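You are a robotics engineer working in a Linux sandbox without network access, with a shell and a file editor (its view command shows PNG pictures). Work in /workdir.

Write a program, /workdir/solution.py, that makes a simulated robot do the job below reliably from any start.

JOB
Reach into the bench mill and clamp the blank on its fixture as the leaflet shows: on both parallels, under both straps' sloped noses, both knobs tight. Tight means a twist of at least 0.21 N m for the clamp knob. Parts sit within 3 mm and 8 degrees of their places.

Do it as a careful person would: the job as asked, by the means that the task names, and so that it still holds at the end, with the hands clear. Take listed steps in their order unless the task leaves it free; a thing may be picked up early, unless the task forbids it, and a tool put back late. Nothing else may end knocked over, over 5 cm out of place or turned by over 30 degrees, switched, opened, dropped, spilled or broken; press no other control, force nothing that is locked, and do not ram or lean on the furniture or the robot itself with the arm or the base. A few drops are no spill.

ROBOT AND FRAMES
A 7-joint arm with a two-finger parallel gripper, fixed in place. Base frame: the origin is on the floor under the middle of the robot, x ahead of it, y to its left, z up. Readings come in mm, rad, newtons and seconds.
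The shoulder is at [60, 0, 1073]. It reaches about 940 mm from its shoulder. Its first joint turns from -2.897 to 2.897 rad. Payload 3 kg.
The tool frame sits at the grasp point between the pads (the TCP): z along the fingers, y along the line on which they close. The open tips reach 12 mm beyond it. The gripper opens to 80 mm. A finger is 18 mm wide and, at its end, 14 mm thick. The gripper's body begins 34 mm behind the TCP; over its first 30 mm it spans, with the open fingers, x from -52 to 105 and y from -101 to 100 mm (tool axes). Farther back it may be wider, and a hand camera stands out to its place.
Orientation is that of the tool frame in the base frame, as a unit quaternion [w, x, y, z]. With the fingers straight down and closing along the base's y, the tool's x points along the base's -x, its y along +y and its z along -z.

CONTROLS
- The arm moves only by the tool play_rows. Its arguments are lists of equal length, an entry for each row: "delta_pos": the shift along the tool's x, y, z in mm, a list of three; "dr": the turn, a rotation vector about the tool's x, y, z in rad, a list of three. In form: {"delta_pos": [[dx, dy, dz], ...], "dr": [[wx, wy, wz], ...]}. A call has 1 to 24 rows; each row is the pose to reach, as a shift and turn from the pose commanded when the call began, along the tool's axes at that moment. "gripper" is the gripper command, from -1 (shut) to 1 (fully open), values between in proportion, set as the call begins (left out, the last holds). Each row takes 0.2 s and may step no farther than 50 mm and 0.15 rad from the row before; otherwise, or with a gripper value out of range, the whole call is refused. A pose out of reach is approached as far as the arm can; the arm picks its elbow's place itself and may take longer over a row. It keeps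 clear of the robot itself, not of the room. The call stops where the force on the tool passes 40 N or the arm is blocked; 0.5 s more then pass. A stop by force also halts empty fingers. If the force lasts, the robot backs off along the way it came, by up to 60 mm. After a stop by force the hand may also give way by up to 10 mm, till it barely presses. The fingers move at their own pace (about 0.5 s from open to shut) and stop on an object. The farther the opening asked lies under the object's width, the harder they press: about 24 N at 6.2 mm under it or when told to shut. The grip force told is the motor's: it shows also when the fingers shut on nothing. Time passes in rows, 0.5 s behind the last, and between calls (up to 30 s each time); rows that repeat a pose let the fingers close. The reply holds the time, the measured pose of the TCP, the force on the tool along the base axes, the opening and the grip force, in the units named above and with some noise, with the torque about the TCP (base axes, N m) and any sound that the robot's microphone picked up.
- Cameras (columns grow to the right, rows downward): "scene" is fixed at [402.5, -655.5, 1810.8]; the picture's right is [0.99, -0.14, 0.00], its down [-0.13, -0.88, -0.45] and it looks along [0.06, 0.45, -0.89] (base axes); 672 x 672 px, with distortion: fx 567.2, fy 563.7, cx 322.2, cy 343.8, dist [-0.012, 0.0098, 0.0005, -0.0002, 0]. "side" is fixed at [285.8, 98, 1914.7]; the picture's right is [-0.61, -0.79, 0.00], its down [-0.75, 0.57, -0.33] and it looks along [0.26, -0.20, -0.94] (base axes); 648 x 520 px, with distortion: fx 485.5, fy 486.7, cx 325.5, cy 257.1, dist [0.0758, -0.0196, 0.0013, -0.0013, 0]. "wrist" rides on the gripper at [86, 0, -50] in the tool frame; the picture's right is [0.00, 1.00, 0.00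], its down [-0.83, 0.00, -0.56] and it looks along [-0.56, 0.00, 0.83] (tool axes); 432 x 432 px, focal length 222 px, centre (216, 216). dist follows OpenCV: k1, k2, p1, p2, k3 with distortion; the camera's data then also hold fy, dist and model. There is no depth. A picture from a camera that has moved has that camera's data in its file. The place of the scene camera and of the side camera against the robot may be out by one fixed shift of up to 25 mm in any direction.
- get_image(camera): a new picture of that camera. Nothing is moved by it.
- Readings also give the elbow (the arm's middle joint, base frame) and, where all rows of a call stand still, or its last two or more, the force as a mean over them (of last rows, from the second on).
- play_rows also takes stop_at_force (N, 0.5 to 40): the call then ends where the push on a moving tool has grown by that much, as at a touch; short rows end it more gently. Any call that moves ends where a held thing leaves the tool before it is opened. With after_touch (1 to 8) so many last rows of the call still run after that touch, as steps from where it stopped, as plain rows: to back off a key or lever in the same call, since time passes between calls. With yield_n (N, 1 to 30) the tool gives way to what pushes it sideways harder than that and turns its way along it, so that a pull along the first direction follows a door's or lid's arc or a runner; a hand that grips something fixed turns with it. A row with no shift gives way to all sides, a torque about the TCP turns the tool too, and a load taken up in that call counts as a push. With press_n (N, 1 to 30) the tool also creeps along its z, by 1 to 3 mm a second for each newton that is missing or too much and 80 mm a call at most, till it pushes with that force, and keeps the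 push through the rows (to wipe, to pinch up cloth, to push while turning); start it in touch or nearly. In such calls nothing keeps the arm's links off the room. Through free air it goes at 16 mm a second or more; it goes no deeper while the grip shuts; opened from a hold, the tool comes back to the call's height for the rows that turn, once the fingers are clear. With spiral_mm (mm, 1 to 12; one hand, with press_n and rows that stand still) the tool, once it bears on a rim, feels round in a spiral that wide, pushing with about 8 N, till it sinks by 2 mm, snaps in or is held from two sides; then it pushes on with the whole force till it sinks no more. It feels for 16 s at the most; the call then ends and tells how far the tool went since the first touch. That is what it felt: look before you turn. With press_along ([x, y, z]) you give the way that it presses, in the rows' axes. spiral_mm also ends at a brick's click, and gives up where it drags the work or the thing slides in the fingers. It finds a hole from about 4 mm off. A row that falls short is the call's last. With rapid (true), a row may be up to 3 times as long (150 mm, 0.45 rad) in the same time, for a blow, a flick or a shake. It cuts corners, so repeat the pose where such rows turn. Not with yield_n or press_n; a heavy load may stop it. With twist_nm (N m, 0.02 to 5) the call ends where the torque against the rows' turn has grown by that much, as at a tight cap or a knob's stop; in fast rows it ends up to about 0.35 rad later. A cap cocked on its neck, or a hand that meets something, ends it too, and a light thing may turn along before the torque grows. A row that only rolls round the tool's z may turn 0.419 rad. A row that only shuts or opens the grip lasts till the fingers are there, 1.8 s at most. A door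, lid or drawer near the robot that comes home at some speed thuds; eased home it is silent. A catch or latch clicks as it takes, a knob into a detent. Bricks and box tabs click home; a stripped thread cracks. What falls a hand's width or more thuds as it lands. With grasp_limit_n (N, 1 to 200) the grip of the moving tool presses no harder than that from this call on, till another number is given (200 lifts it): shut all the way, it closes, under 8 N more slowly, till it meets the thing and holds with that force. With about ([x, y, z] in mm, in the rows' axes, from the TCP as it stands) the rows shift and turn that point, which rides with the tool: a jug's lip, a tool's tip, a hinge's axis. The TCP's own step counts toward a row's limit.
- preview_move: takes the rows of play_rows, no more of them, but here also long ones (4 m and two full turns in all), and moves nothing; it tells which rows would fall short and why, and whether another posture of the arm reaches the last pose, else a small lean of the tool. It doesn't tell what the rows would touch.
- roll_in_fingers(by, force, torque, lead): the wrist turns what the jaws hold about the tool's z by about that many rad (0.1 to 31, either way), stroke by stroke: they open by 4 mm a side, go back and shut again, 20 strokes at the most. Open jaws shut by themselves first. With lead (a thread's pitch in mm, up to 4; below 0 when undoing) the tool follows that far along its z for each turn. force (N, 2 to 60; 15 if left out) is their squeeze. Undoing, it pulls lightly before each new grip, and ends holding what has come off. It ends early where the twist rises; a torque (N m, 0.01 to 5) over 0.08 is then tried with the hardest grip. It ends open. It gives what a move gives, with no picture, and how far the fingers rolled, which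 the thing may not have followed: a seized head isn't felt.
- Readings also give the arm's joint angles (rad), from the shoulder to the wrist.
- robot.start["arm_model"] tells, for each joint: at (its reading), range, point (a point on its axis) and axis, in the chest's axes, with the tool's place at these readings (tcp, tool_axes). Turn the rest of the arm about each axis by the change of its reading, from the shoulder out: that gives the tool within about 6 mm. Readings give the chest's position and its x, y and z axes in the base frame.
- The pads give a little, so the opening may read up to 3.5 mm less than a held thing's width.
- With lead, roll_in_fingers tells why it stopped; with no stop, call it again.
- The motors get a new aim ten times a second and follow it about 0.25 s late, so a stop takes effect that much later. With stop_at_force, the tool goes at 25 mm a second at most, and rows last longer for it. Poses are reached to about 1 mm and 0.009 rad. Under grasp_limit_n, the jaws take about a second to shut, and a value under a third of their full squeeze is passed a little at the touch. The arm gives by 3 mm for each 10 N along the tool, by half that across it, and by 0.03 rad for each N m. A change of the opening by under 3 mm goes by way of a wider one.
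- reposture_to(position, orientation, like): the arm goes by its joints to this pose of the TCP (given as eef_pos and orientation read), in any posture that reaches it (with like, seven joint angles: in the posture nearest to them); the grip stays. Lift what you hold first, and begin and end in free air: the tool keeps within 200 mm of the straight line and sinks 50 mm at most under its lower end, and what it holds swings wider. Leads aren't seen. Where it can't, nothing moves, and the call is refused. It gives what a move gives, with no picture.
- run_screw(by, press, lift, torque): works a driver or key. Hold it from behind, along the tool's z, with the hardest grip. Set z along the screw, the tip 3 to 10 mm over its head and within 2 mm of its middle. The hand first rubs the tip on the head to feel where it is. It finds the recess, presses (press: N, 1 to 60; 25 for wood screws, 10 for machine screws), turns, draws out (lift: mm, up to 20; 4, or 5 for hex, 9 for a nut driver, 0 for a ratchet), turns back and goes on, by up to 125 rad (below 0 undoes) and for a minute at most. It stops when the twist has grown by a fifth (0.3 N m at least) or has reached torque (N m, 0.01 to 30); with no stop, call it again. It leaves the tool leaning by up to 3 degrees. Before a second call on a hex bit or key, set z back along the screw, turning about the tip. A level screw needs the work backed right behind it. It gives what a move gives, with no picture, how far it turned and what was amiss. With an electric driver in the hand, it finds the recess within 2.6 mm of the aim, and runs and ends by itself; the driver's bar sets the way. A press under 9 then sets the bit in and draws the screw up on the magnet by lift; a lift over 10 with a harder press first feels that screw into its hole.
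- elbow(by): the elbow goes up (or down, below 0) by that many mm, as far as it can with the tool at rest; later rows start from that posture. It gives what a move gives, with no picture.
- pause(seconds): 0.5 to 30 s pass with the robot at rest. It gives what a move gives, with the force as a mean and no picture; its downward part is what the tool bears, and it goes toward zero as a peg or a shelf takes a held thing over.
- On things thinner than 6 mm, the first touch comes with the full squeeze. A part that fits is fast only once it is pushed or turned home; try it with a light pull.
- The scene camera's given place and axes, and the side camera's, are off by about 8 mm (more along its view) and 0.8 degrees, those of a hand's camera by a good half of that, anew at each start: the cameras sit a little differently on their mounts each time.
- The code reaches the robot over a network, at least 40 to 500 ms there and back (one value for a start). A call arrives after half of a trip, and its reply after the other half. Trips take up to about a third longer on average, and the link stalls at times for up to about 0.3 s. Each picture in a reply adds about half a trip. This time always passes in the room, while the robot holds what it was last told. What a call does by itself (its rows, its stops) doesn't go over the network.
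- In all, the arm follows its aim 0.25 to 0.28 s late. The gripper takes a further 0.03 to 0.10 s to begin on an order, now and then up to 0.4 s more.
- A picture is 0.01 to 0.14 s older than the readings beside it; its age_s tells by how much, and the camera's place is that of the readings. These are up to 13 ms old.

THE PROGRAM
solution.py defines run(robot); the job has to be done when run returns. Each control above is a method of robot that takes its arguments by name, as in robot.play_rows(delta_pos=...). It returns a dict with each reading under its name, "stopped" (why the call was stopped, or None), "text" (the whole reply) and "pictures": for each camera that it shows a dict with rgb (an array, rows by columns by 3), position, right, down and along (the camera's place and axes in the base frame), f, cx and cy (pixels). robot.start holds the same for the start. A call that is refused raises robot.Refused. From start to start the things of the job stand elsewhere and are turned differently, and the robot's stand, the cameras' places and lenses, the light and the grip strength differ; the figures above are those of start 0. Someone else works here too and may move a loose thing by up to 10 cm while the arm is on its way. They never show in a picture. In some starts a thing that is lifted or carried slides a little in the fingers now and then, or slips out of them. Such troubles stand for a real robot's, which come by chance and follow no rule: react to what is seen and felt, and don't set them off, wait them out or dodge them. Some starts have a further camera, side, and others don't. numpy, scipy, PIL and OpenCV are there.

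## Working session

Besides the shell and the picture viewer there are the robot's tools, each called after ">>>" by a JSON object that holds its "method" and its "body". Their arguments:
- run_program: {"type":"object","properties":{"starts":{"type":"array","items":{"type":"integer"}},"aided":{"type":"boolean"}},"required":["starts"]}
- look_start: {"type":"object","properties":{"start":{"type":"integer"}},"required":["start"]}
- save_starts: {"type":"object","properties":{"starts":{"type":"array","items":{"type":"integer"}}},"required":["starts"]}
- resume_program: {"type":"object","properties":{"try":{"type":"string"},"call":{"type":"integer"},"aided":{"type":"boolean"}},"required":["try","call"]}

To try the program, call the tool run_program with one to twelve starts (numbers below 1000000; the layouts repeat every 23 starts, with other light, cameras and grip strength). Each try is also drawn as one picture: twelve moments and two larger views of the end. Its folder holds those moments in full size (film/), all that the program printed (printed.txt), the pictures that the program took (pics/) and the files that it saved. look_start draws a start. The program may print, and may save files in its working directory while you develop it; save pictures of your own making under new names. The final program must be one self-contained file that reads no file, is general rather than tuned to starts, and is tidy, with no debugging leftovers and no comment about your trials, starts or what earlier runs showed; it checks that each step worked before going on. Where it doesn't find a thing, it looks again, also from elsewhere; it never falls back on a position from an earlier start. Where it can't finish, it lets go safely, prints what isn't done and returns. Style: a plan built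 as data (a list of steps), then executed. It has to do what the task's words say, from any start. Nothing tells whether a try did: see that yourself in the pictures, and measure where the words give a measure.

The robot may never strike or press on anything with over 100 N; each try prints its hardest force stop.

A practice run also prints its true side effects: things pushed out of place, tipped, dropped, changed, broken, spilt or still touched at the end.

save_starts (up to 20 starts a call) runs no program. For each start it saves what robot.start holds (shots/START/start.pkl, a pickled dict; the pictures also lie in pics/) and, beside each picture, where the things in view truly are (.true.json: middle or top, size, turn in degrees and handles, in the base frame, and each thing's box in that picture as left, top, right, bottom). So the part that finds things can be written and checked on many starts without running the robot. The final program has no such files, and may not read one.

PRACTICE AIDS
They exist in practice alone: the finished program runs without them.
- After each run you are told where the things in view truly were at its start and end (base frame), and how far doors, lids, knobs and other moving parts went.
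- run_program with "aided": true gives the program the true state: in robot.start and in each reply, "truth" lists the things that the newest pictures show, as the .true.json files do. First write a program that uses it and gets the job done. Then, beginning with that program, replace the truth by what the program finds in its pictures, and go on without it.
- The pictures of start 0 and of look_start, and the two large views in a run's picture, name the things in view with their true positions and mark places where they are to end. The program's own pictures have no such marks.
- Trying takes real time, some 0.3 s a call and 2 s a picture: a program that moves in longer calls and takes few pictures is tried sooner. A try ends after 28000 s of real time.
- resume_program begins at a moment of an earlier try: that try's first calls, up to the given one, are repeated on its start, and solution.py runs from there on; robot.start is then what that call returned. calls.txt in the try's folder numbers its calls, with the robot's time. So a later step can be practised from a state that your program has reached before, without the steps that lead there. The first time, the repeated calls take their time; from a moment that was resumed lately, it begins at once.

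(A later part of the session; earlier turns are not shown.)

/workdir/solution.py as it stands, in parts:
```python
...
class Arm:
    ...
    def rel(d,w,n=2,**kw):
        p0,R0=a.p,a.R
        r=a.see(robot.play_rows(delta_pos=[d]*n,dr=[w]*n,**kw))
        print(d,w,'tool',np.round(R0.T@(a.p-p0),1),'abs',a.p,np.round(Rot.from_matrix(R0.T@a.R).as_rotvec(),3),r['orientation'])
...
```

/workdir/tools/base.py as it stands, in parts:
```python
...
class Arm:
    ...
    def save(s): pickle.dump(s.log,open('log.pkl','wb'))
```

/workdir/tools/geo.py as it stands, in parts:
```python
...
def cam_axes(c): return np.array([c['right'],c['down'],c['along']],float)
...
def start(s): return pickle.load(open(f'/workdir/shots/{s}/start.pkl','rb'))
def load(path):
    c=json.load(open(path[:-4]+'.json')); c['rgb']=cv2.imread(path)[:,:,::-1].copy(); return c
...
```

```bash
cd /workdir/tools; cat > ef.py <<'E'
import numpy as np, cv2, pickle
from scipy.spatial.transform import Rotation as Rot
from scipy.optimize import least_squares
from scipy.ndimage import map_coordinates
_a=np.arctan2(.5625,.8268); M=np.array([[0,1,0],[-np.cos(_a),0,-np.sin(_a)],[-np.sin(_a),0,np.cos(_a)]]); T0=np.array([86.2,0,-50.2])
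def Rz(a): c,s=np.cos(a),np.sin(a); return np.array([[c,-s,0],[s,c,0],[0,0,1.]])
class V:
    def __init__(s,c):
        s.rgb=c['rgb']; s.g=cv2.GaussianBlur(c['rgb'].astype(np.float32).mean(2),(0,0),0.6)
        s.R=np.array([c['right'],c['down'],c['along']],float).T@M; u,_,v=np.linalg.svd(s.R); s.R=u@v
        s.p=np.array(c['p'],float); s.f=c['f']; s.c=np.array([c['cx'],c['cy']])
    def pose(s,he): return s.p+s.R@(T0+he[:3]), Rot.from_rotvec(he[3:6]).as_matrix()@M@s.R.T
    def proj(s,P,he):
        o,A=s.pose(he); q=(P-o)@A.T; return s.f*q[...,:2]/q[...,2:]+s.c
def seg(a,b,bright,step=4,trim=2):
    a,b=np.array(a,float),np.array(b,float); L=np.linalg.norm(b-a); n=max(1,int(round(L/step))); t=(np.arange(n)+.5)/n
    t=(trim+t*(L-2*trim))/L
    return np.c_[a+t[:,None]*(b-a),np.tile((b-a)/L,(n,1)),np.tile(bright,(n,1))]
def circ(c,r,sign=-1,n=10):
    a=np.arange(n)*2*np.pi/n; o=np.c_[np.cos(a),np.sin(a),0*a]
    return np.c_[np.array(c)+r*o,np.c_[-o[:,1],o[:,0],0*a],sign*o]
def measure(v,E,he,rad,img=None):
    img=v.g if img is None else img
    p=v.proj(E[:,:3],he); t=v.proj(E[:,:3]+.1*E[:,3:6],he)-p; t/=np.linalg.norm(t,axis=1)[:,None]
    n=np.c_[-t[:,1],t[:,0]]; n*=np.sign(((v.proj(E[:,:3]+.1*E[:,6:9],he)-p)*n).sum(1))[:,None]
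    s=np.arange(-rad-1,rad+1.01,.5)
    prof=0
    for k in (-.7,0,.7):
        q=p[:,None]+s[None,:,None]*n[:,None]+k*t[:,None]
        prof=prof+map_coordinates(img,[q[...,1],q[...,0]],order=1,mode='nearest')/3
    g=prof[:,2:]-prof[:,:-2]; s=s[1:-1]
    i=np.clip(g.argmax(1),1,len(s)-2); r=np.arange(len(i)); a,b,c=g[r,i-1],g[r,i],g[r,i+1]
    ok=(b>=a)&(b>=c)&(b>3)&(p>3).all(1)&(p<428).all(1)
    d=s[i]+.5*.5*(a-c)/np.minimum(a-2*b+c,-1e-6)
    return p+np.clip(d,-rad-1,rad+1)[:,None]*n,n,ok,b
E
cat > cal0.py <<'E'
from ef import *
import sys
L=pickle.load(open('../runs/004_start0/log.pkl','rb'))
views=[V(L[i]) for i in (1,2,3,4,5,6,7,8,11,12,13,14,15,18,19)]
D=dict(px=54,py=114,tx=78.5,ty=149,tz=-15,k0=9.7,k1=22.7,ky=38.7,pinx=27.8,piny=27.5,pine=44.2,pinz=30,pinr=1.8,sy=61.2,sz=60.5,sr=3.3,tox=0,toy=0,by=99,bx=39,bz=5,br=5.5)
names=list(D); 
def model(d,eye):
    E=[];tag=[]
    def add(e,t): E.append(e); tag.extend([t]*len(e))
    for s in (1,-1):
        for (ax,h,l) in ((0,d['px'],d['py']),(1,d['py'],d['px'])):
            o=np.zeros(3); o[ax]=s; t=np.zeros(3); t[1-ax]=1
            out=s*eye[ax]-(54,114)[ax]
            if out>25 or out<0: add(seg(o*h-t*l,o*h+t*l,-o if out>0 else o,step=2*l/(40,20)[ax]),'plate')
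        for (ax,h,l) in ((0,d['tx'],d['ty']),(1,d['ty'],d['tx'])):
            o=np.zeros(3); o[ax]=s; t=np.zeros(3); t[1-ax]=1; z=np.array([d['tox'],d['toy'],d['tz']])
            add(seg(z+o*h-t*l,z+o*h+t*l,-o,step=2*l/(40,20)[ax]),'table')
        for x,sg,x0 in ((d['k0'],-1,9.7),(d['k1'],1,22.7)):
            if (s*x0-eye[0])*s*sg>20: add(seg([s*x,-d['ky'],0],[s*x,d['ky'],0],[s*sg,0,0],step=2*d['ky']/20),'pocket')
        for q in (1,-1):
            if (q*38.7-eye[1])*q>20: add(seg([s*d['k0'],q*d['ky'],0],[s*d['k1'],q*d['ky'],0],[0,q,0],step=(d['k1']-d['k0'])/5),'pockend')
            add(circ([s*d['pinx'],q*d['piny'],d['pinz']],d['pinr']),'pin')
            add(circ([s*d['bx'],q*d['by'],d['bz']],d['br'],1),'bolt')
        add(circ([0,s*d['pine'],d['pinz']],d['pinr']),'pin')
        add(circ([0,s*d['sy'],d['sz']],d['sr'],n=16),'stud')
    return np.vstack(E),np.array(tag)
def world(E,po):
    R=Rz(po[3]); return np.c_[E[:,:3]@R.T+po[:3],E[:,3:6]@R.T,E[:,6:9]@R.T]
if __name__=='__main__':
  x=np.r_[np.zeros(6),654,-231,841,np.radians(-45.6),[D[n] for n in names]]; x0=x.copy()
  eyes=[Rz(x[9]).T@(v.pose(x[:6])[0]-x[6:9]) for v in views]
  for it,(rad,free) in enumerate([(10,0),(8,0),(5,0),(3,0),(2,1),(2,1),(1.5,1),(1.5,1)]):
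    d=dict(zip(names,x[10:])); ms=[]
    for v,e in zip(views,eyes):
        E,tag=model(d,e); q,n,ok,b=measure(v,world(E,x[6:10]),x[:6],rad)
        if rad>3: ok&=(tag=='table')|(tag=='plate')
        ok&=q[:,1]<290
        ms.append((q,n,ok,tag))
    def res(x,full=False):
        d=dict(zip(names,x[10:])); r=[]
        for v,e,(q,n,ok,tag) in zip(views,eyes,ms):
            E,_=model(d,e); r.append(((v.proj(world(E,x[6:10])[:,:3],x[:6])-q)*n).sum(1)[ok])
        if full: return r
        return np.r_[np.concatenate(r),(x[10:]-x0[10:])*(0.05 if free else 100)]
    s=least_squares(res,x,loss='soft_l1' if rad>3 else 'cauchy',f_scale=0.3 if free else 0.6,x_scale=np.r_[1,1,1,.01,.01,.01,1,1,1,.01,np.ones(len(names))],max_nfev=15); x=s.x
    r=np.concatenate(res(x,1)); print(it,len(r),np.median(abs(r)),np.round(x[:3],2),np.round(x[3:6],4),np.round(x[6:9],2),np.degrees(x[9]))
  print({n:round(float(a),2) for n,a in zip(names,x[10:])})
  tg=np.concatenate([m[3][m[2]] for m in ms])
  for t in set(tg): print(t,(tg==t).sum(),np.median(r[tg==t]).round(2),np.median(abs(r[tg==t])).round(2))
  np.save('cal0.npy',x)
  ims=[]
  for k in (3,7,8):
    v=views[k]; im=cv2.resize(v.rgb[:,:,::-1],None,fx=3,fy=3,interpolation=cv2.INTER_CUBIC); E,_=model(dict(zip(names,x[10:])),eyes[k])
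    for p in v.proj(world(E,x[6:10])[:,:3],x[:6]): cv2.circle(im,tuple(np.round(p*3+1).astype(int).tolist()),1,(0,0,255),-1)
    ims.append(im[:900,300:1000] if k>3 else im[:900])
  cv2.imwrite('../view/m1.png',np.vstack([np.pad(ims[0],((0,0),(0,104),(0,0)))[250:],np.hstack(ims[1:])]))
E
time python3 cal0.py
```

```text
0 2395 0.2803861725441923 [6.18 0.4  1.81] [-0.0062 -0.0017  0.0127] [ 650.56 -226.28  839.95] -44.980988825286886
1 2609 0.2512787014928195 [6.26 0.37 1.57] [-0.0061 -0.0022  0.0143] [ 650.61 -226.27  840.19] -44.88247213757569
2 2593 0.2418840249194688 [6.3  0.38 1.55] [-0.006  -0.0022  0.0145] [ 650.61 -226.27  840.2 ] -44.87345687442999
3 4922 0.23315520521724936 [6.38 0.44 0.79] [-0.0071 -0.002   0.0149] [ 650.55 -226.29  840.29] -44.86772508865331
4 4884 0.2026585578645664 [7.2  0.37 0.01] [-0.006  -0.0024  0.0151] [ 650.51 -226.26  840.39] -44.84739938780695
5 4902 0.20116608952772136 [7.19 0.37 0.03] [-0.006  -0.0025  0.0151] [ 650.52 -226.26  840.37] -44.84871201457936
6 4874 0.19954707208152828 [7.19 0.37 0.04] [-0.0059 -0.0025  0.0151] [ 650.52 -226.26  840.37] -44.848224088784875
7 4875 0.1993092121987869 [7.19 0.37 0.04] [-0.0059 -0.0025  0.0151] [ 650.52 -226.26  840.37] -44.848419262652925
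{'px': 54.97, 'py': 115.04, 'tx': 79.73, 'ty': 149.81, 'tz': -15.74, 'k0': 10.28, 'k1': 23.73, 'ky': 38.81, 'pinx': 28.71, 'piny': 28.05, 'pine': 44.76, 'pinz': 27.94, 'pinr': 2.04, 'sy': 62.12, 'sz': 60.1, 'sr': 3.0, 'tox': 0.09, 'toy': 0.12, 'by': 100.04, 'bx': 39.96, 'bz': 3.56, 'br': 5.73}
table 1217 0.01 0.17
pockend 200 0.01 0.24
pocket 598 0.02 0.14
plate 1275 -0.02 0.18
stud 305 -0.01 0.21
pin 864 0.01 0.26
bolt 416 -0.08 0.39
real	1m55.595s
user	1m59.419s
sys	0m0.380s
```

View /workdir/view/m1.png

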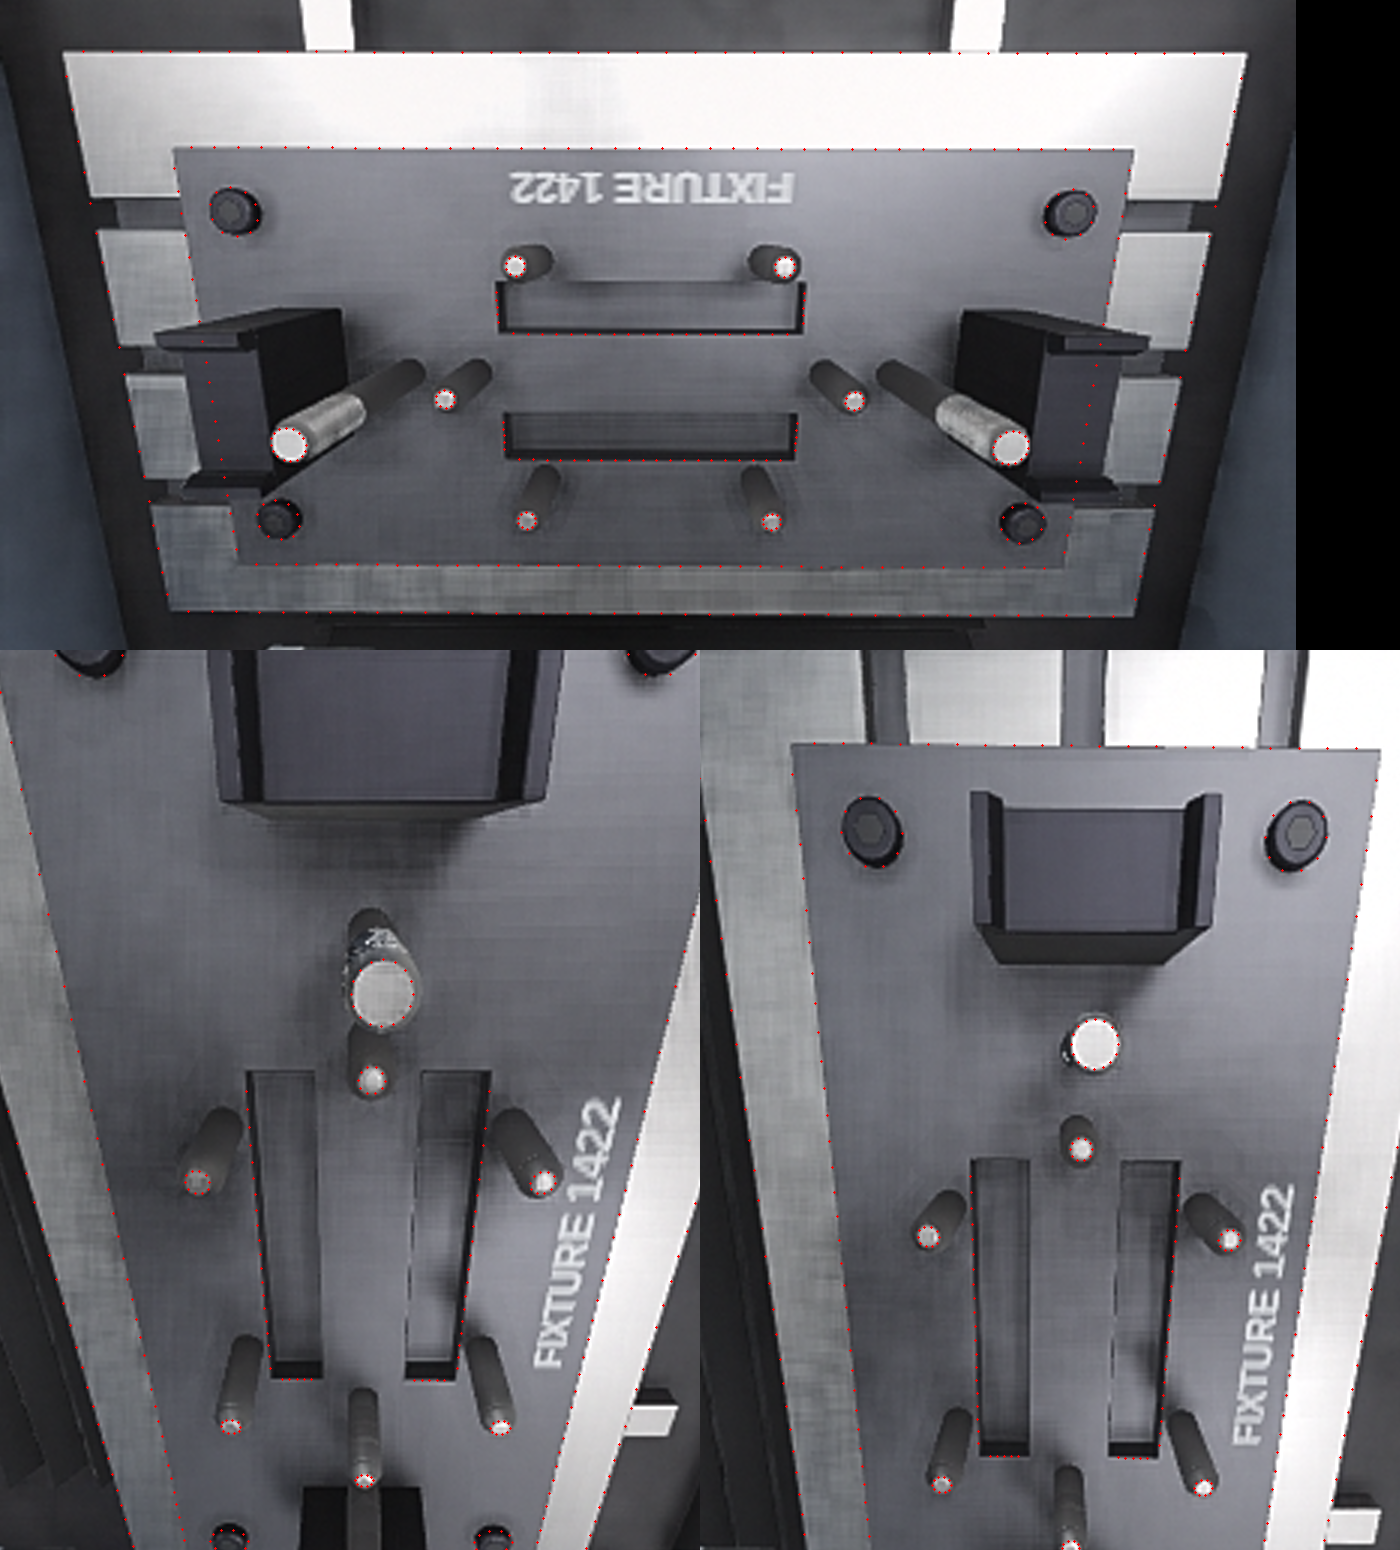

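```bash
cd /workdir/tools
python3 - <<'E'
from ef import *
L=pickle.load(open('../runs/004_start0/log.pkl','rb'))
ims=[]
for i in (20,22,23,25,26,1):
    im=cv2.resize(L[i]['rgb'][:,:,::-1],None,fx=1.5,fy=1.5,interpolation=cv2.INTER_CUBIC); ims.append(im)
cv2.imwrite('../view/m1.png',np.vstack([np.hstack(ims[:3]),np.hstack(ims[3:])]))
E
```

```text
(no output)
```

View /workdir/view/m1.png

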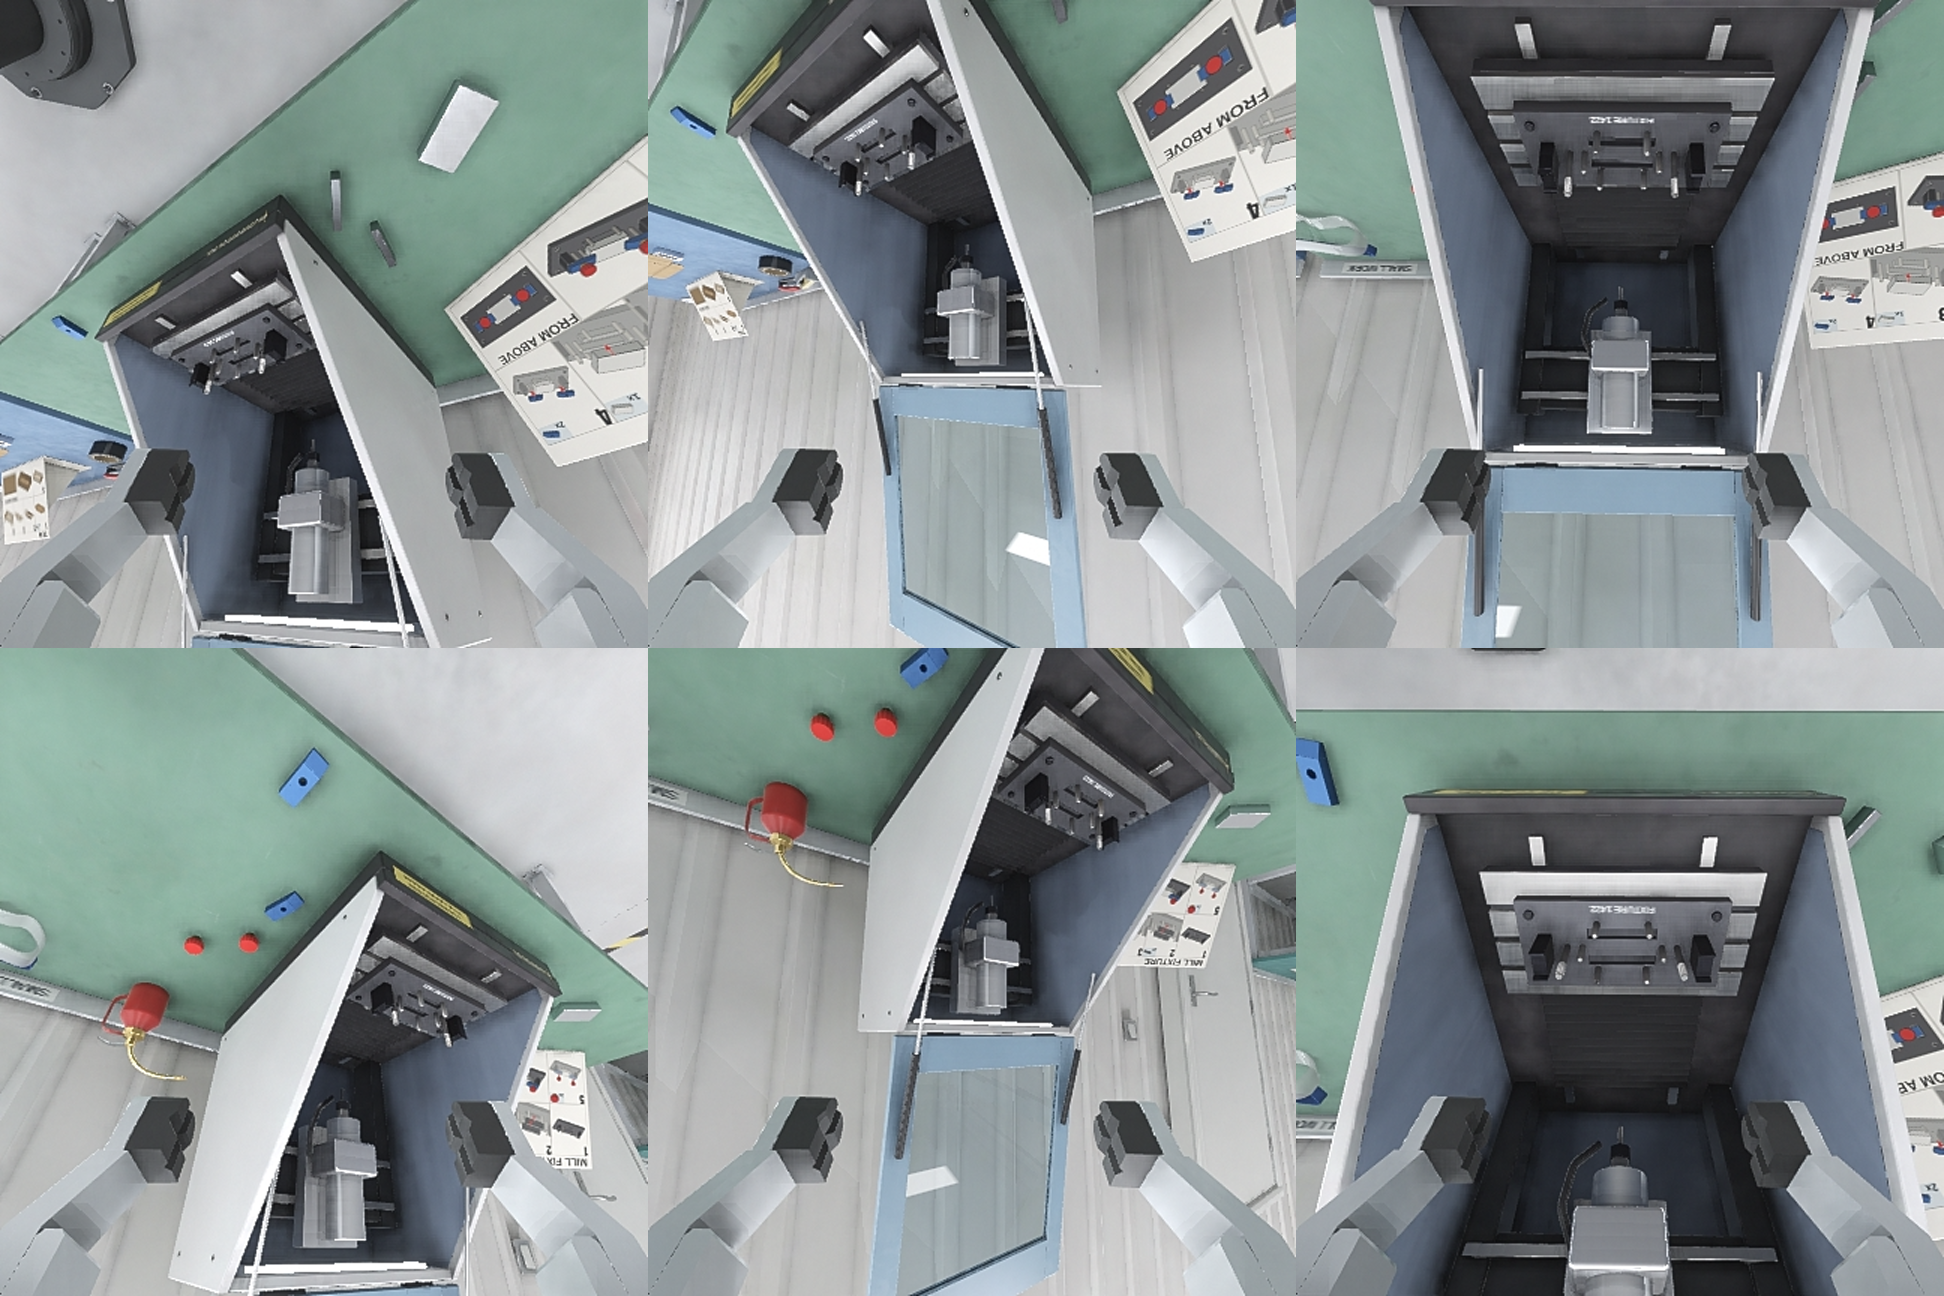

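```bash
cd /workdir/tools; python3 - <<'E'
from ef import *
L=pickle.load(open('../runs/004_start0/log.pkl','rb')); x=np.load('cal0.npy'); he=x[:6]
ids=(20,22,23,25,26,1); vs={k:V(L[i]) for k,i in enumerate(ids)}
def ray(k,p):
    v=vs[k]; o,A=v.pose(he); q=(np.array([p[0]-648*(k%3),p[1]-648*(k//3)])+.5)/1.5-.5
    d=np.r_[(q-v.c)/v.f,1]@A; return o,d/np.linalg.norm(d)
def tom(P): return np.round(Rz(x[9]).T@(P-[x[6],x[7],0]),0)
def tri(*ps):
    A=np.zeros((3,3));b=np.zeros(3);rs=[]
    for p in ps:
        o,d=ray(int(p[0]//648+3*(p[1]//648)),p); m=np.eye(3)-np.outer(d,d); A+=m;b+=m@o; rs.append((m,o))
    P=np.linalg.solve(A,b); return tom(P),np.round([np.linalg.norm(m@(P-o)) for m,o in rs],1)
def hit(p,z=740):
    o,d=ray(int(p[0]//648+3*(p[1]//648)),p); return tom(o+d*(z-o[2])/d[2])
print('lip top front right',tri((97,334),(727,127),(379,872),(1404,797)))
print('lip top front left',tri((281,219),(557,987),(1234,781),(1845,801)))
print('base front bottom',hit((281,195)),hit((380,851)),hit((113,306)),hit((551,966)))
print('base back bottom',hit((437,377)),hit((226,1026)),hit((873,829)),hit((1093,178)))
print('wall start left',tri((283,232),(1841,816),(553,995)))
print('wall start right',tri((376,888),(1410,815),(104,343)))
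print('wall top front right',tri((897,1033),(880,384),(1486,462),(196,632)))
print('wall top front left',tri((1061,389),(1074,1033),(1757,462),(458,1284)))
print('wall top back right',tri((859,1030),(169,1279)))
print('wall top back left',tri((1101,386),(492,640)))
print('hood top right',tri((891,624),(868,1296)))
print('strut low right',tri((862,321),(1481,370),(185,536)))
print('strut low left',tri((1094,974),(1760,372)))
print('strut top right',tri((888,473),(1479,613),(900,1157)))
print('strut top left',tri((1058,517),(1756,619),(1065,1122)))
print('spindle box',tri((1592,372),(937,315),(278,526),(1571,1262)),tri((1649,372),(975,315),(314,526),(1668,1262)))
print('leaflet foot',hit((444,308)),hit((1117,91)),hit((648,137)),hit((1296,0-0.1+1)))
print('leaflet top',tri((556,465),(1190,262),(1812,348)))
print('bench front',hit((440,0)),hit((0,338)),hit((245,648)),hit((647,1008)),hit((1400,712)),hit((1900,711)))
print('bench back',hit((200,1034)),hit((0,978)),hit((470,378)))
print('oil can',tri((141,1008),(784,809)),'spout',tri((185,1078),(843,885)))
L3=[c for c in L if c['cam']=='scene'][0]
import geo
S=geo.start(0)['pictures']
print('side: leaflet',[tom(p) for p in geo.hit(S['side'],[(82,205),(235,154),(5,280),(78,50),(423,312)],740)])
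print('scene: bench',[tom(p) for p in geo.hit(S['scene'],[(481,116),(266,412),(531,593)],740)])
E
```

```text
lip top front right (array([-146., -215.,  805.]), array([0.8, 0.7, 1.1, 0.5]))
lip top front left (array([-146.,  214.,  803.]), array([5.1, 3. , 4.9, 4.2]))
base front bottom [-142.  203.  740.] [-144. -202.  740.] [-146. -209.  740.] [-148.  236.  740.]
base back bottom [445. 210. 740.] [ 445. -195.  740.] [ 414. -205.  740.] [421. 211. 740.]
wall start left (array([-134.,  209.,  816.]), array([2.5, 2.2, 3.6]))
wall start right (array([-132., -208.,  817.]), array([1.4, 0.4, 1.7]))
wall top front right (array([ 192., -201., 1212.]), array([4.1, 4.5, 8.2, 1.6]))
wall top front left (array([ 188.,  205., 1210.]), array([5.3, 3.3, 8.3, 5. ]))
wall top back right (array([ 368., -217., 1208.]), array([0.8, 0.8]))
wall top back left (array([ 388.,  215., 1210.]), array([1.3, 1.3]))Traceback (most recent call last):
  File "<stdin>", line 25, in <module>
  File "<stdin>", line 11, in tri
  File "<stdin>", line 5, in ray
KeyError: 7
```

```bash
cd /workdir/tools; python3 - <<'E'
from ef import *
L=pickle.load(open('../runs/004_start0/log.pkl','rb')); x=np.load('cal0.npy'); he=x[:6]
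ids=(20,22,23,25,26,1); vs={k:V(L[i]) for k,i in enumerate(ids)}
def ray(k,p):
    v=vs[k]; o,A=v.pose(he); q=(np.array([p[0]-648*(k%3),p[1]-648*(k//3)])+.5)/1.5-.5
    d=np.r_[(q-v.c)/v.f,1]@A; return o,d/np.linalg.norm(d)
def tom(P): return np.round(Rz(x[9]).T@(P-[x[6],x[7],0]),0)
def tri(*ps):
    A=np.zeros((3,3));b=np.zeros(3);rs=[]
    for p in ps:
        o,d=ray(int(p[0]//648+3*(p[1]//648)),p); m=np.eye(3)-np.outer(d,d); A+=m;b+=m@o; rs.append((m,o))
    P=np.linalg.solve(A,b); return tom(P),np.round([np.linalg.norm(m@(P-o)) for m,o in rs],1)
def hit(p,z=740):
    o,d=ray(int(p[0]//648+3*(p[1]//648)),p); return tom(o+d*(z-o[2])/d[2])
print('hood top',tri((1084,647),(1060,1270)),tri((903,592),(895,1294)))
print('strut low right',tri((862,321),(1481,370),(185,536)))
print('strut low left',tri((1094,974),(1760,372)))
print('strut top right',tri((888,473),(1479,613),(900,1157)))
print('strut top left',tri((1058,517),(1756,619),(1065,1122)))
print('spindle box',tri((1592,372),(937,315),(278,526),(1571,1262)),tri((1649,372),(975,315),(314,526),(1668,1262)))
print('leaflet foot',hit((444,308)),hit((1117,91)),hit((647,137)),hit((1235,0)))
print('leaflet top',tri((556,465),(1190,262),(1812,348)))
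print('bench front',hit((440,0)),hit((0,338)),hit((245,648)),hit((647,1008)),hit((1400,712)),hit((1900,711)))
print('bench back',hit((200,1034)),hit((0,978)),hit((470,378)))
print('oil can',tri((141,1008),(784,809)),'spout',tri((185,1078),(843,885)),tom(np.array([672,-756,833])),tom(np.array([424,-933,777])))
import geo
S=geo.start(0)['pictures']
print('side: leaflet',[tom(p) for p in geo.hit(S['side'],[(82,205),(235,154),(5,280),(78,50),(423,312)],740)])
print('scene: bench',[tom(p) for p in geo.hit(S['scene'],[(481,116),(266,412),(531,593)],740)])
E
```

```text
hood top (array([ 255.,  190., 1645.]), array([49., 49.])) (array([ 250., -161., 1624.]), array([7.7, 7.7]))
strut low right (array([ 115., -184., 1086.]), array([0.9, 0.6, 1. ]))
strut low left (array([ 112.,  186., 1086.]), array([0.8, 0.8]))
strut top right (array([ 208., -184., 1399.]), array([1.5, 0.8, 0.7]))
strut top left (array([ 206.,  189., 1399.]), array([1.8, 2.6, 2.7]))
spindle box (array([ 187.,  -42., 1074.]), array([3.7, 2. , 2.2, 3.7])) (array([ 183.,   44., 1078.]), array([ 1.5, 10.1,  5.3,  7.6]))
leaflet foot [206. 310. 740.] [208. 309. 740.] [ 43. 607. 740.] [152. 457. 740.]
leaflet top (array([ 325.,  382., 1006.]), array([1.3, 2.3, 1.1]))
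bench front [-207.  447.  740.] [-227. -515.  740.] [-227. -440.  740.] [-195.  561.  740.] [-217. -230.  740.] [-219.  280.  740.]
bench back [ 525. -235.  740.] [ 529. -659.  740.] [495. 276. 740.]
oil can (array([ 272., -392.,  851.]), array([2.3, 2.3])) spout (array([ 359., -273.,  920.]), array([1.7, 1.7])) [ 389. -360.  833.] [ 338. -661.  777.]
side: leaflet [array([-18., 676., 740.]), array([187., 312., 740.]), array([-238.,  797.,  740.]), array([462., 825., 740.]), array([-189., -230.,  740.])]
scene: bench [array([-264.,  758.,  740.]), array([-194., -235.,  740.]), array([ 385., -220.,  740.])]
```

```bash
cd /workdir/tools
cat > coarse.py <<'E'
import numpy as np, cv2, time
import geo
def greenness(rgb):
    f=rgb.astype(np.float32)+4; return (f[...,1]-.5*(f[...,0]+f[...,2]))/f.mean(-1)
WEDGE=np.array([[-1,0,0,146],[1,0,0,400],[0,1,0,215],[0,-1,0,215],[0,0,1,1212],[-.773,0,.635,622.]])
def hidden(eye,P):
    # eye (n,3), P (m,3)
    a=WEDGE[:,:3]@P.T-WEDGE[:,3:]  # (6,m)
    b=(eye@WEDGE[:,:3].T-WEDGE[:,3])[:,:,None]
    t=a/(a-b+1e-9)
    lo=np.where(a>0,np.where(b>0,2,t),0).max(1); hi=np.where((a<=0)&(b>0),t,1).min(1)
    return lo<hi
def grid(*axes): return np.stack(np.meshgrid(*axes,indexing='ij'),-1).reshape(-1,len(axes)).astype(np.float32)
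RING=np.vstack([grid(np.arange(-190,200,55),[-330,-245,245,330],[740]),grid([-195,-165],np.arange(-200,201,50),[740])])
BODY=np.vstack([grid(np.arange(-130,390,100),[-200,200],[750]),grid([-135],np.arange(-200,201,50),[750,795]),grid([-250],np.arange(-400,401,100),[740]),np.array([[x,y,817+(x+134)*1.2-10] for x in (-80,0,80,160) for y in (-200,200)])]).astype(np.float32)
DARK=np.vstack([grid([-140],np.arange(-200,201,50),[800]),grid([-110,110,170],[-160,-45,45,160],[785])])
def score(c,maps,poses):
    A=geo.cam_axes(c).astype(np.float32); o=np.asarray(c['position'],np.float32)
    cs,sn=np.cos(poses[:,2:]),np.sin(poses[:,2:])
    d=o[:2]-poses[:,:2]; eye=np.c_[cs*d[:,:1]+sn*d[:,1:],-sn*d[:,:1]+cs*d[:,1:],np.full(len(d),o[2])]
    def look(P,m):
        W=np.stack([poses[:,:1]+cs*P[:,0]-sn*P[:,1]-o[0],poses[:,1:2]+sn*P[:,0]+cs*P[:,1]-o[1],np.broadcast_to(P[:,2]-o[2],(len(poses),len(P)))],-1)@A.T
        z=np.maximum(W[...,2],1); u=c['f']*W[...,0]/z+c['cx']; v=c['f']*W[...,1]/z+c['cy']
        ok=(u>0)&(v>0)&(u<m.shape[1]-1)&(v<m.shape[0]-1)
        return m[np.where(ok,v+.5,0).astype(int),np.where(ok,u+.5,0).astype(int)],ok
    g,ok=look(RING,maps[0]); s=((1.3*g-.3)*(ok&~hidden(eye,RING))).sum(1)
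    g,ok=look(BODY,maps[0]); s-=2*(g*ok).sum(1)
    g,ok=look(DARK,maps[1]); s+=((1.3*g-.3)*ok).sum(1)
    return s
def maps(c,blur):
    g=greenness(cv2.GaussianBlur(c['rgb'],(0,0),1)); v=c['rgb'].mean(2); green=g>.11
    lvl=np.median(v[green]) if green.any() else 120
    return [cv2.GaussianBlur(m.astype(np.float32),(0,0),blur) for m in (green&(v>.35*lvl),(v<.72*lvl)&~(green&(v>.35*lvl)))]
def find(cams):
    P=grid(np.arange(-600,1000,25),np.arange(-1000,1000,25),np.radians(np.arange(-64,65,4))); r=np.hypot(P[:,0],P[:,1]); P=P[(r>380)&(r<1000)]
    P[:,2]+=np.arctan2(P[:,1],P[:,0])
    ms=[maps(c,4) for c in cams]
    s=np.concatenate([sum(score(c,m,p) for c,m in zip(cams,ms)) for p in np.array_split(P,40)])
    b=P[s.argmax()]; other=s[np.hypot(*(P[:,:2]-b[:2]).T)>120].max()
    Q=b+grid(np.arange(-40,41,5),np.arange(-40,41,5),np.radians(np.arange(-6,6.1,1)))
    t=sum(score(c,m,Q) for c,m in zip(cams,ms)); w=np.exp(t-t.max()); 
    return (Q*w[:,None]).sum(0)/w.sum(),t.max(),other
if __name__=='__main__':
    import pickle; out={}
    for s in range(23):
        d=geo.start(s)['pictures']; t=time.time()
        r=[find([d[k]]) for k in ('scene','side','wrist')]
        print(s,' | '.join(f'{b[0]:6.0f} {b[1]:6.0f} {np.degrees(b[2]):6.1f} s{sc:5.1f}/{o:5.1f}' for b,sc,o in r),round(time.time()-t)); out[s]=r
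    pickle.dump(out,open('coarse.pkl','wb'))
E
timeout 570 python3 coarse.py
```

```text
0    617   -208  -45.3 s 40.6/ 14.0 |    643   -225  -44.4 s 29.4/ 17.2 |    672   -230  -42.1 s 38.7/ 20.2 8
1    517    441    0.1 s 32.5/  9.0 |    539    427   -0.3 s 47.4/ 14.3 |    533    397    2.9 s 42.9/ 18.9 7
2    479    326   -0.5 s 43.3/ 21.2 |    479    334   -1.3 s 34.8/ 17.1 |    481    346    1.8 s 44.1/ 19.6 8
3    563    242   -1.0 s 44.0/ 16.2 |    567    268    0.4 s 48.6/ 19.3 |    575    252    1.8 s 47.5/ 23.8 7
4    478   -515  -44.8 s 41.3/ 21.8 |    457   -496  -43.5 s 34.7/ 22.4 |    477   -477  -45.1 s 38.4/ 18.6 7
5    387    459   45.3 s 46.7/ 13.3 |    392    422   45.3 s 40.5/ 20.9 |    385    427   44.2 s 43.6/ 17.9 7
6    397   -545  -89.9 s 47.4/ 22.1 |    421   -530  -89.9 s 31.5/ 12.8 |    425   -520  -89.9 s 36.0/ 16.9 7
7    581    268    0.9 s 54.1/ 21.3 |    575    241   -0.1 s 38.4/ 17.8 |    575    262    0.6 s 36.3/ 20.2 8
8    577   -107  -44.4 s 43.0/ 19.4 |    568   -118  -44.7 s 39.2/ 17.2 |    601    -73  -44.2 s 38.9/ 22.1 8
9    532    535   45.6 s 37.7/ 17.9 |    506    512   45.5 s 45.7/ 17.4 |    512    507   44.9 s 32.8/ 19.0 8
10    320    488   45.5 s 40.6/ 16.4 |    305    486   45.2 s 41.2/ 16.8 |    317    525   40.0 s 21.1/ 20.2 7
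11    621   -329  -43.7 s 49.0/ 19.2 |    642   -299  -44.8 s 49.5/ 17.2 |    649   -306  -44.0 s 35.4/ 17.8 7
12    655    235   -1.0 s 41.7/ 23.4 |    614    270   -0.4 s 44.6/ 17.6 |    640    317    0.5 s 30.8/ 18.6 7
13    483    542   45.5 s 49.8/ 20.6 |    436    579   44.8 s 36.8/ 18.7 |    478    549   43.3 s 30.1/ 14.4 7
14    612     74   -1.0 s 44.0/ 22.0 |    612    121   -0.1 s 45.7/ 17.0 |    632     99    1.7 s 49.1/ 23.2 6
15    425    494   46.0 s 43.5/ 17.0 |    474    503   45.5 s 24.4/ 17.3 |    461    499   45.0 s 49.4/ 19.5 7
16    644    -87  -46.7 s 38.8/ 20.8 |    674   -103  -44.8 s 46.1/ 19.5 |    659    -66  -45.0 s 37.9/ 18.1 7
17    538    552   45.0 s 43.5/ 21.8 |    537    495   44.9 s 30.0/ 17.4 |    522    517   47.7 s 49.3/ 16.3 8
18    637    233    0.9 s 20.4/ 12.9 |    663    199    1.1 s 49.2/ 16.6 |    629    210    0.6 s 46.0/ 24.0 8
19    307    517   44.3 s 47.9/ 18.5 |    313    523   46.0 s 33.8/ 17.8 |    308    517   41.5 s 28.4/ 19.3 7
20    550    248    0.6 s 31.0/ 17.2 |    571    227   -0.2 s 44.4/ 17.1 |    571    252    0.2 s 45.4/ 17.2 6
21    597   -255  -45.3 s 42.9/ 20.8 |    604   -235  -44.7 s 47.5/ 25.1 |    594   -232  -40.6 s 36.5/ 18.8 7
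22    661    -69  -44.5 s 48.2/ 15.2 |    634    -88  -45.3 s 31.4/ 17.4 |    659    -87  -45.2 s 46.4/ 19.1 7
```

```bash
cd /workdir/tools; cat > kin.py <<'E'
import numpy as np
from scipy.spatial.transform import Rotation as Rot
class Chain:
    def __init__(s,start):
        m=start['arm_model']; base=np.array(start['chest position'],float)
        s.at=np.array(m['at']); s.range=np.array(m['range']); s.points=np.array(m['point'])+base
        s.axes=np.array(m['axis']); s.axes/=np.linalg.norm(s.axes,axis=1)[:,None]; s.tcp=np.array(m['tcp'])+base; s.R=np.array(m['tool_axes']).T
    def fk(s,q):
        q=np.atleast_2d(q); R=np.tile(np.eye(3),(len(q),1,1)); t=np.zeros((len(q),3)); P=[];A=[]
        for j in range(7):
            p=R@s.points[j]+t; P.append(p); A.append(R@s.axes[j])
            R=R@Rot.from_rotvec((q[:,j]-s.at[j])[:,None]*s.axes[j]).as_matrix(); t=p-R@s.points[j]
        return R@s.tcp+t,R@s.R,np.stack(P,1),np.stack(A,1)
E
python3 - <<'E'
from kin import *; import geo,pickle
ch=Chain(geo.start(0))
L=pickle.load(open('../runs/004_start0/log.pkl','rb'))
for c in L[:35]:
    if c['cam']!='wrist': continue
    p,R,P,A=ch.fk(c['q']); S,E,W=P[0,1],P[0,3],P[0,5]; u=(W-S)/np.linalg.norm(W-S); up=np.array([0,0,1.])-u*u[2]; up/=np.linalg.norm(up); le=np.cross(up,u)
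    print(np.round(c['p']),np.round(p[0]-c['p'],1),'swivel',round(np.degrees(np.arctan2((E-S)@le,(E-S)@up))),np.round(c['q'],2))
for s in range(23):
    d=geo.start(s); print(s,[np.round(d['pictures'][k]['position']).tolist() for k in ('scene','side')],np.round(d['joint angles'],2))
E
```

```text
[ 493.  -67. 1171.] [-0.3  0.2  0.6] swivel 4 [-0.21 -0.53  0.1   2.4  -0.16  1.03  0.75]
[ 584. -160. 1121.] [-0.2  0.2 -0.5] swivel 0 [-0.25 -0.03 -0.05  1.98 -0.    1.2   0.5 ]
[ 654. -231. 1000.] [-0.4 -0.1 -0.3] swivel 2 [-0.3   0.34 -0.08  1.8   0.03  1.    0.4 ]
[ 654. -231.  941.] [-0.4 -0.4 -0.5] swivel 2 [-0.3   0.41 -0.08  1.85  0.04  0.88  0.4 ]
[ 675. -252.  931.] [-0.4 -0.3 -0.6] swivel 2 [-0.39  0.7  -0.04  1.35  0.15  1.41  0.32]
[ 640. -217.  932.] [-0.2  0.4 -0.1] swivel 3 [-0.19  0.31 -0.16  2.12 -0.12  0.5   0.56]
[ 655. -232.  950.] [ 0.3 -0.1  1. ] swivel -1 [-0.39  0.4   0.02  1.84 -0.01  0.9  -0.36]
[ 654. -232.  951.] [0.4 0.5 0. ] swivel -3 [-0.49  0.4   0.13  1.84 -0.07  0.9  -1.1 ]
[ 668. -215.  921.] [-0.6 -0.8 -0.3] swivel -3 [-0.46  0.46  0.13  1.83 -0.08  0.86 -1.06]
[ 668. -218.  921.] [-0.1 -0.2  0.7] swivel -2 [-0.34  0.52  0.05  1.71 -0.28  1.04 -0.92]
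[ 634. -209.  942.] [-0.6 -0.2 -1.1] swivel -1 [-0.4   0.27  0.06  2.14 -0.26  0.52 -0.91]
[ 654. -231.  951.] [-0.8 -0.1 -0.7] swivel 5 [-0.16  0.4  -0.23  1.85  0.11  0.9   1.13]
[ 653. -232.  950.] [ 0.2  0.7 -0.5] swivel 7 [-0.09  0.41 -0.31  1.85  0.16  0.9   1.89]
[ 641. -245.  921.] [0.1 0.1 0.1] swivel 8 [-0.11  0.44 -0.31  1.9   0.18  0.83  1.85]
[ 640. -245.  921.] [-0.6  0.5 -1.1] swivel 5 [-0.25  0.4  -0.2   1.96  0.46  0.75  1.6 ]
[ 632. -210.  942.] [0.3 0.1 0.2] swivel 6 [ 0.05  0.29 -0.39  2.15 -0.    0.51  2.05]
[ 729.  164. 1142.] [ 0.1 -0.1  0.2] swivel -10 [ 0.08  0.49  0.34  1.24 -0.45  1.52  1.83]
[ 728.  165. 1242.] [ 0.2 -0.3 -0.2] swivel -7 [ 0.38  0.64  0.18  0.84 -0.9   1.89  1.74]
[ 493.  -66. 1170.] [-0.1  0.3 -0. ] swivel -3 [ 0.05 -0.64 -0.07  2.6  -0.75  0.79  1.21]
[ 244. -313. 1141.] [0.4 0.  0.4] swivel -69 [ 0.01 -1.23 -0.84  2.57 -0.71  1.34 -0.22]
[ 242. -310. 1241.] [-0.4 -0.3  0.7] swivel -88 [-0.03 -1.49 -0.78  2.6  -0.65  1.09 -0.25]
[ 294. -352.  947.] [-0.4  0.2 -0.3] swivel -31 [ 0.27 -0.56 -1.29  2.58 -0.73  0.88  0.34]
[ 294. -351.  806.] [-0.2  0.2  0.2] swivel -23 [ 1.01 -0.49 -2.16  2.56 -0.98  0.49  0.66]
[ 293. -350.  760.] [-0.  -0.1 -0.1] swivel -25 [ 1.17 -0.61 -2.36  2.5  -1.18  0.45  0.82]
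[ 294. -351.  777.] [-0.5 -0.1 -0.3] swivel -34 [ 0.95 -0.7  -2.14  2.5  -1.27  0.61 -0.73]
[ 293. -350.  759.] [-0.2  0.6 -0.4] swivel -35 [ 1.   -0.75 -2.2   2.48 -1.32  0.61 -0.7 ]
[ 509. -616.  852.] [0.7 1.  0. ] swivel -52 [ 1.66 -1.22 -2.16  1.12 -0.97  1.25 -1.35]
[ 523. -603.  767.] [-0.3  0.1  0.2] swivel -52 [ 1.71 -1.35 -2.21  1.08 -1.03  1.15 -1.32]
[ 523. -603.  767.] [ 0.2 -0.2  0.5] swivel -52 [ 1.71 -1.35 -2.21  1.08 -1.03  1.14 -1.32]
0 [[402.0, -656.0, 1811.0], [286.0, 98.0, 1915.0]] [ 0.05 -0.42  0.01  2.33  0.    1.23  0.06]
1 [[663.0, -309.0, 1586.0], [357.0, 63.0, 2283.0]] [ 1.12 -0.17  0.02  2.12  0.    1.19  1.13]
2 [[-332.0, 1145.0, 1914.0], [-848.0, 934.0, 2179.0]] [ 1.14 -0.35  0.01  2.37  0.    1.12  1.15]
3 [[-68.0, 959.0, 1587.0], [458.0, -240.0, 1761.0]] [ 0.88 -0.15  0.    2.05  0.    1.24  0.88]
4 [[542.0, 812.0, 1727.0], [1169.0, 1004.0, 1877.0]] [-1.82 -0.37 -0.05  2.17 -0.02  1.34 -1.86]
5 [[324.0, 263.0, 1996.0], [-736.0, 58.0, 1872.0]] [ 1.38 -0.07  0.02  1.86  0.    1.36  1.4 ]
6 [[827.0, 576.0, 1825.0], [-142.0, -752.0, 1739.0]] [-1.7  -0.4  -0.03  2.18 -0.01  1.35 -1.72]
7 [[-271.0, 428.0, 2104.0], [-518.0, 948.0, 2268.0]] [-0.   -0.28 -0.02  2.26 -0.01  1.17 -0.02]
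8 [[680.0, 841.0, 1622.0], [268.0, 1212.0, 2308.0]] [-0.09 -0.37 -0.34  2.33 -0.13  1.16 -0.35]
9 [[-1161.0, 342.0, 1854.0], [-270.0, 441.0, 1776.0]] [ 0.56 -0.54  0.02  2.45  0.01  1.23  0.57]
10 [[-1115.0, 176.0, 2126.0], [-587.0, 304.0, 1606.0]] [ 0.76 -0.16  0.    2.11  0.    1.2   0.77]
11 [[661.0, 510.0, 1772.0], [-31.0, -427.0, 1769.0]] [ 0.06 -0.65  0.01  2.6   0.01  1.2   0.07]
12 [[-841.0, 800.0, 1866.0], [-197.0, 579.0, 1537.0]] [-0.1  -0.37 -0.03  2.38 -0.01  1.13 -0.13]
13 [[-198.0, 405.0, 1806.0], [1294.0, -184.0, 1916.0]] [ 0.35 -0.76  0.05  2.51  0.04  1.4   0.39]
14 [[-266.0, 502.0, 1547.0], [525.0, -408.0, 1806.0]] [ 0.55 -0.31  0.04  2.14  0.01  1.31  0.59]
15 [[-515.0, 284.0, 1567.0], [-1583.0, 42.0, 2174.0]] [ 1.36 -0.11  0.01  1.89  0.    1.36  1.37]
16 [[-186.0, 1708.0, 2151.0], [276.0, 748.0, 1498.0]] [-0.05 -0.52 -0.84  2.28 -0.4   1.25 -0.69]
17 [[-748.0, 432.0, 1794.0], [35.0, 1314.0, 2048.0]] [ 1.38 -0.33 -0.25  2.25 -0.09  1.21  1.17]
18 [[490.0, -191.0, 1989.0], [-25.0, 956.0, 2069.0]] [-0.08 -0.38 -0.04  2.14 -0.02  1.38 -0.12]
19 [[-589.0, 329.0, 1521.0], [-1225.0, 192.0, 1895.0]] [ 0.98 -0.36 -0.03  2.35 -0.01  1.16  0.95]
20 [[465.0, 222.0, 2021.0], [-357.0, 988.0, 1888.0]] [ 0.43 -0.39  0.05  2.15  0.02  1.38  0.47]
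21 [[394.0, 919.0, 1892.0], [-95.0, -540.0, 1660.0]] [ 0.12 -0.28  0.    2.24  0.    1.18  0.12]
22 [[-443.0, -517.0, 1786.0], [416.0, 134.0, 2014.0]] [-0.1  -0.24 -0.02  2.07 -0.    1.31 -0.12]
```

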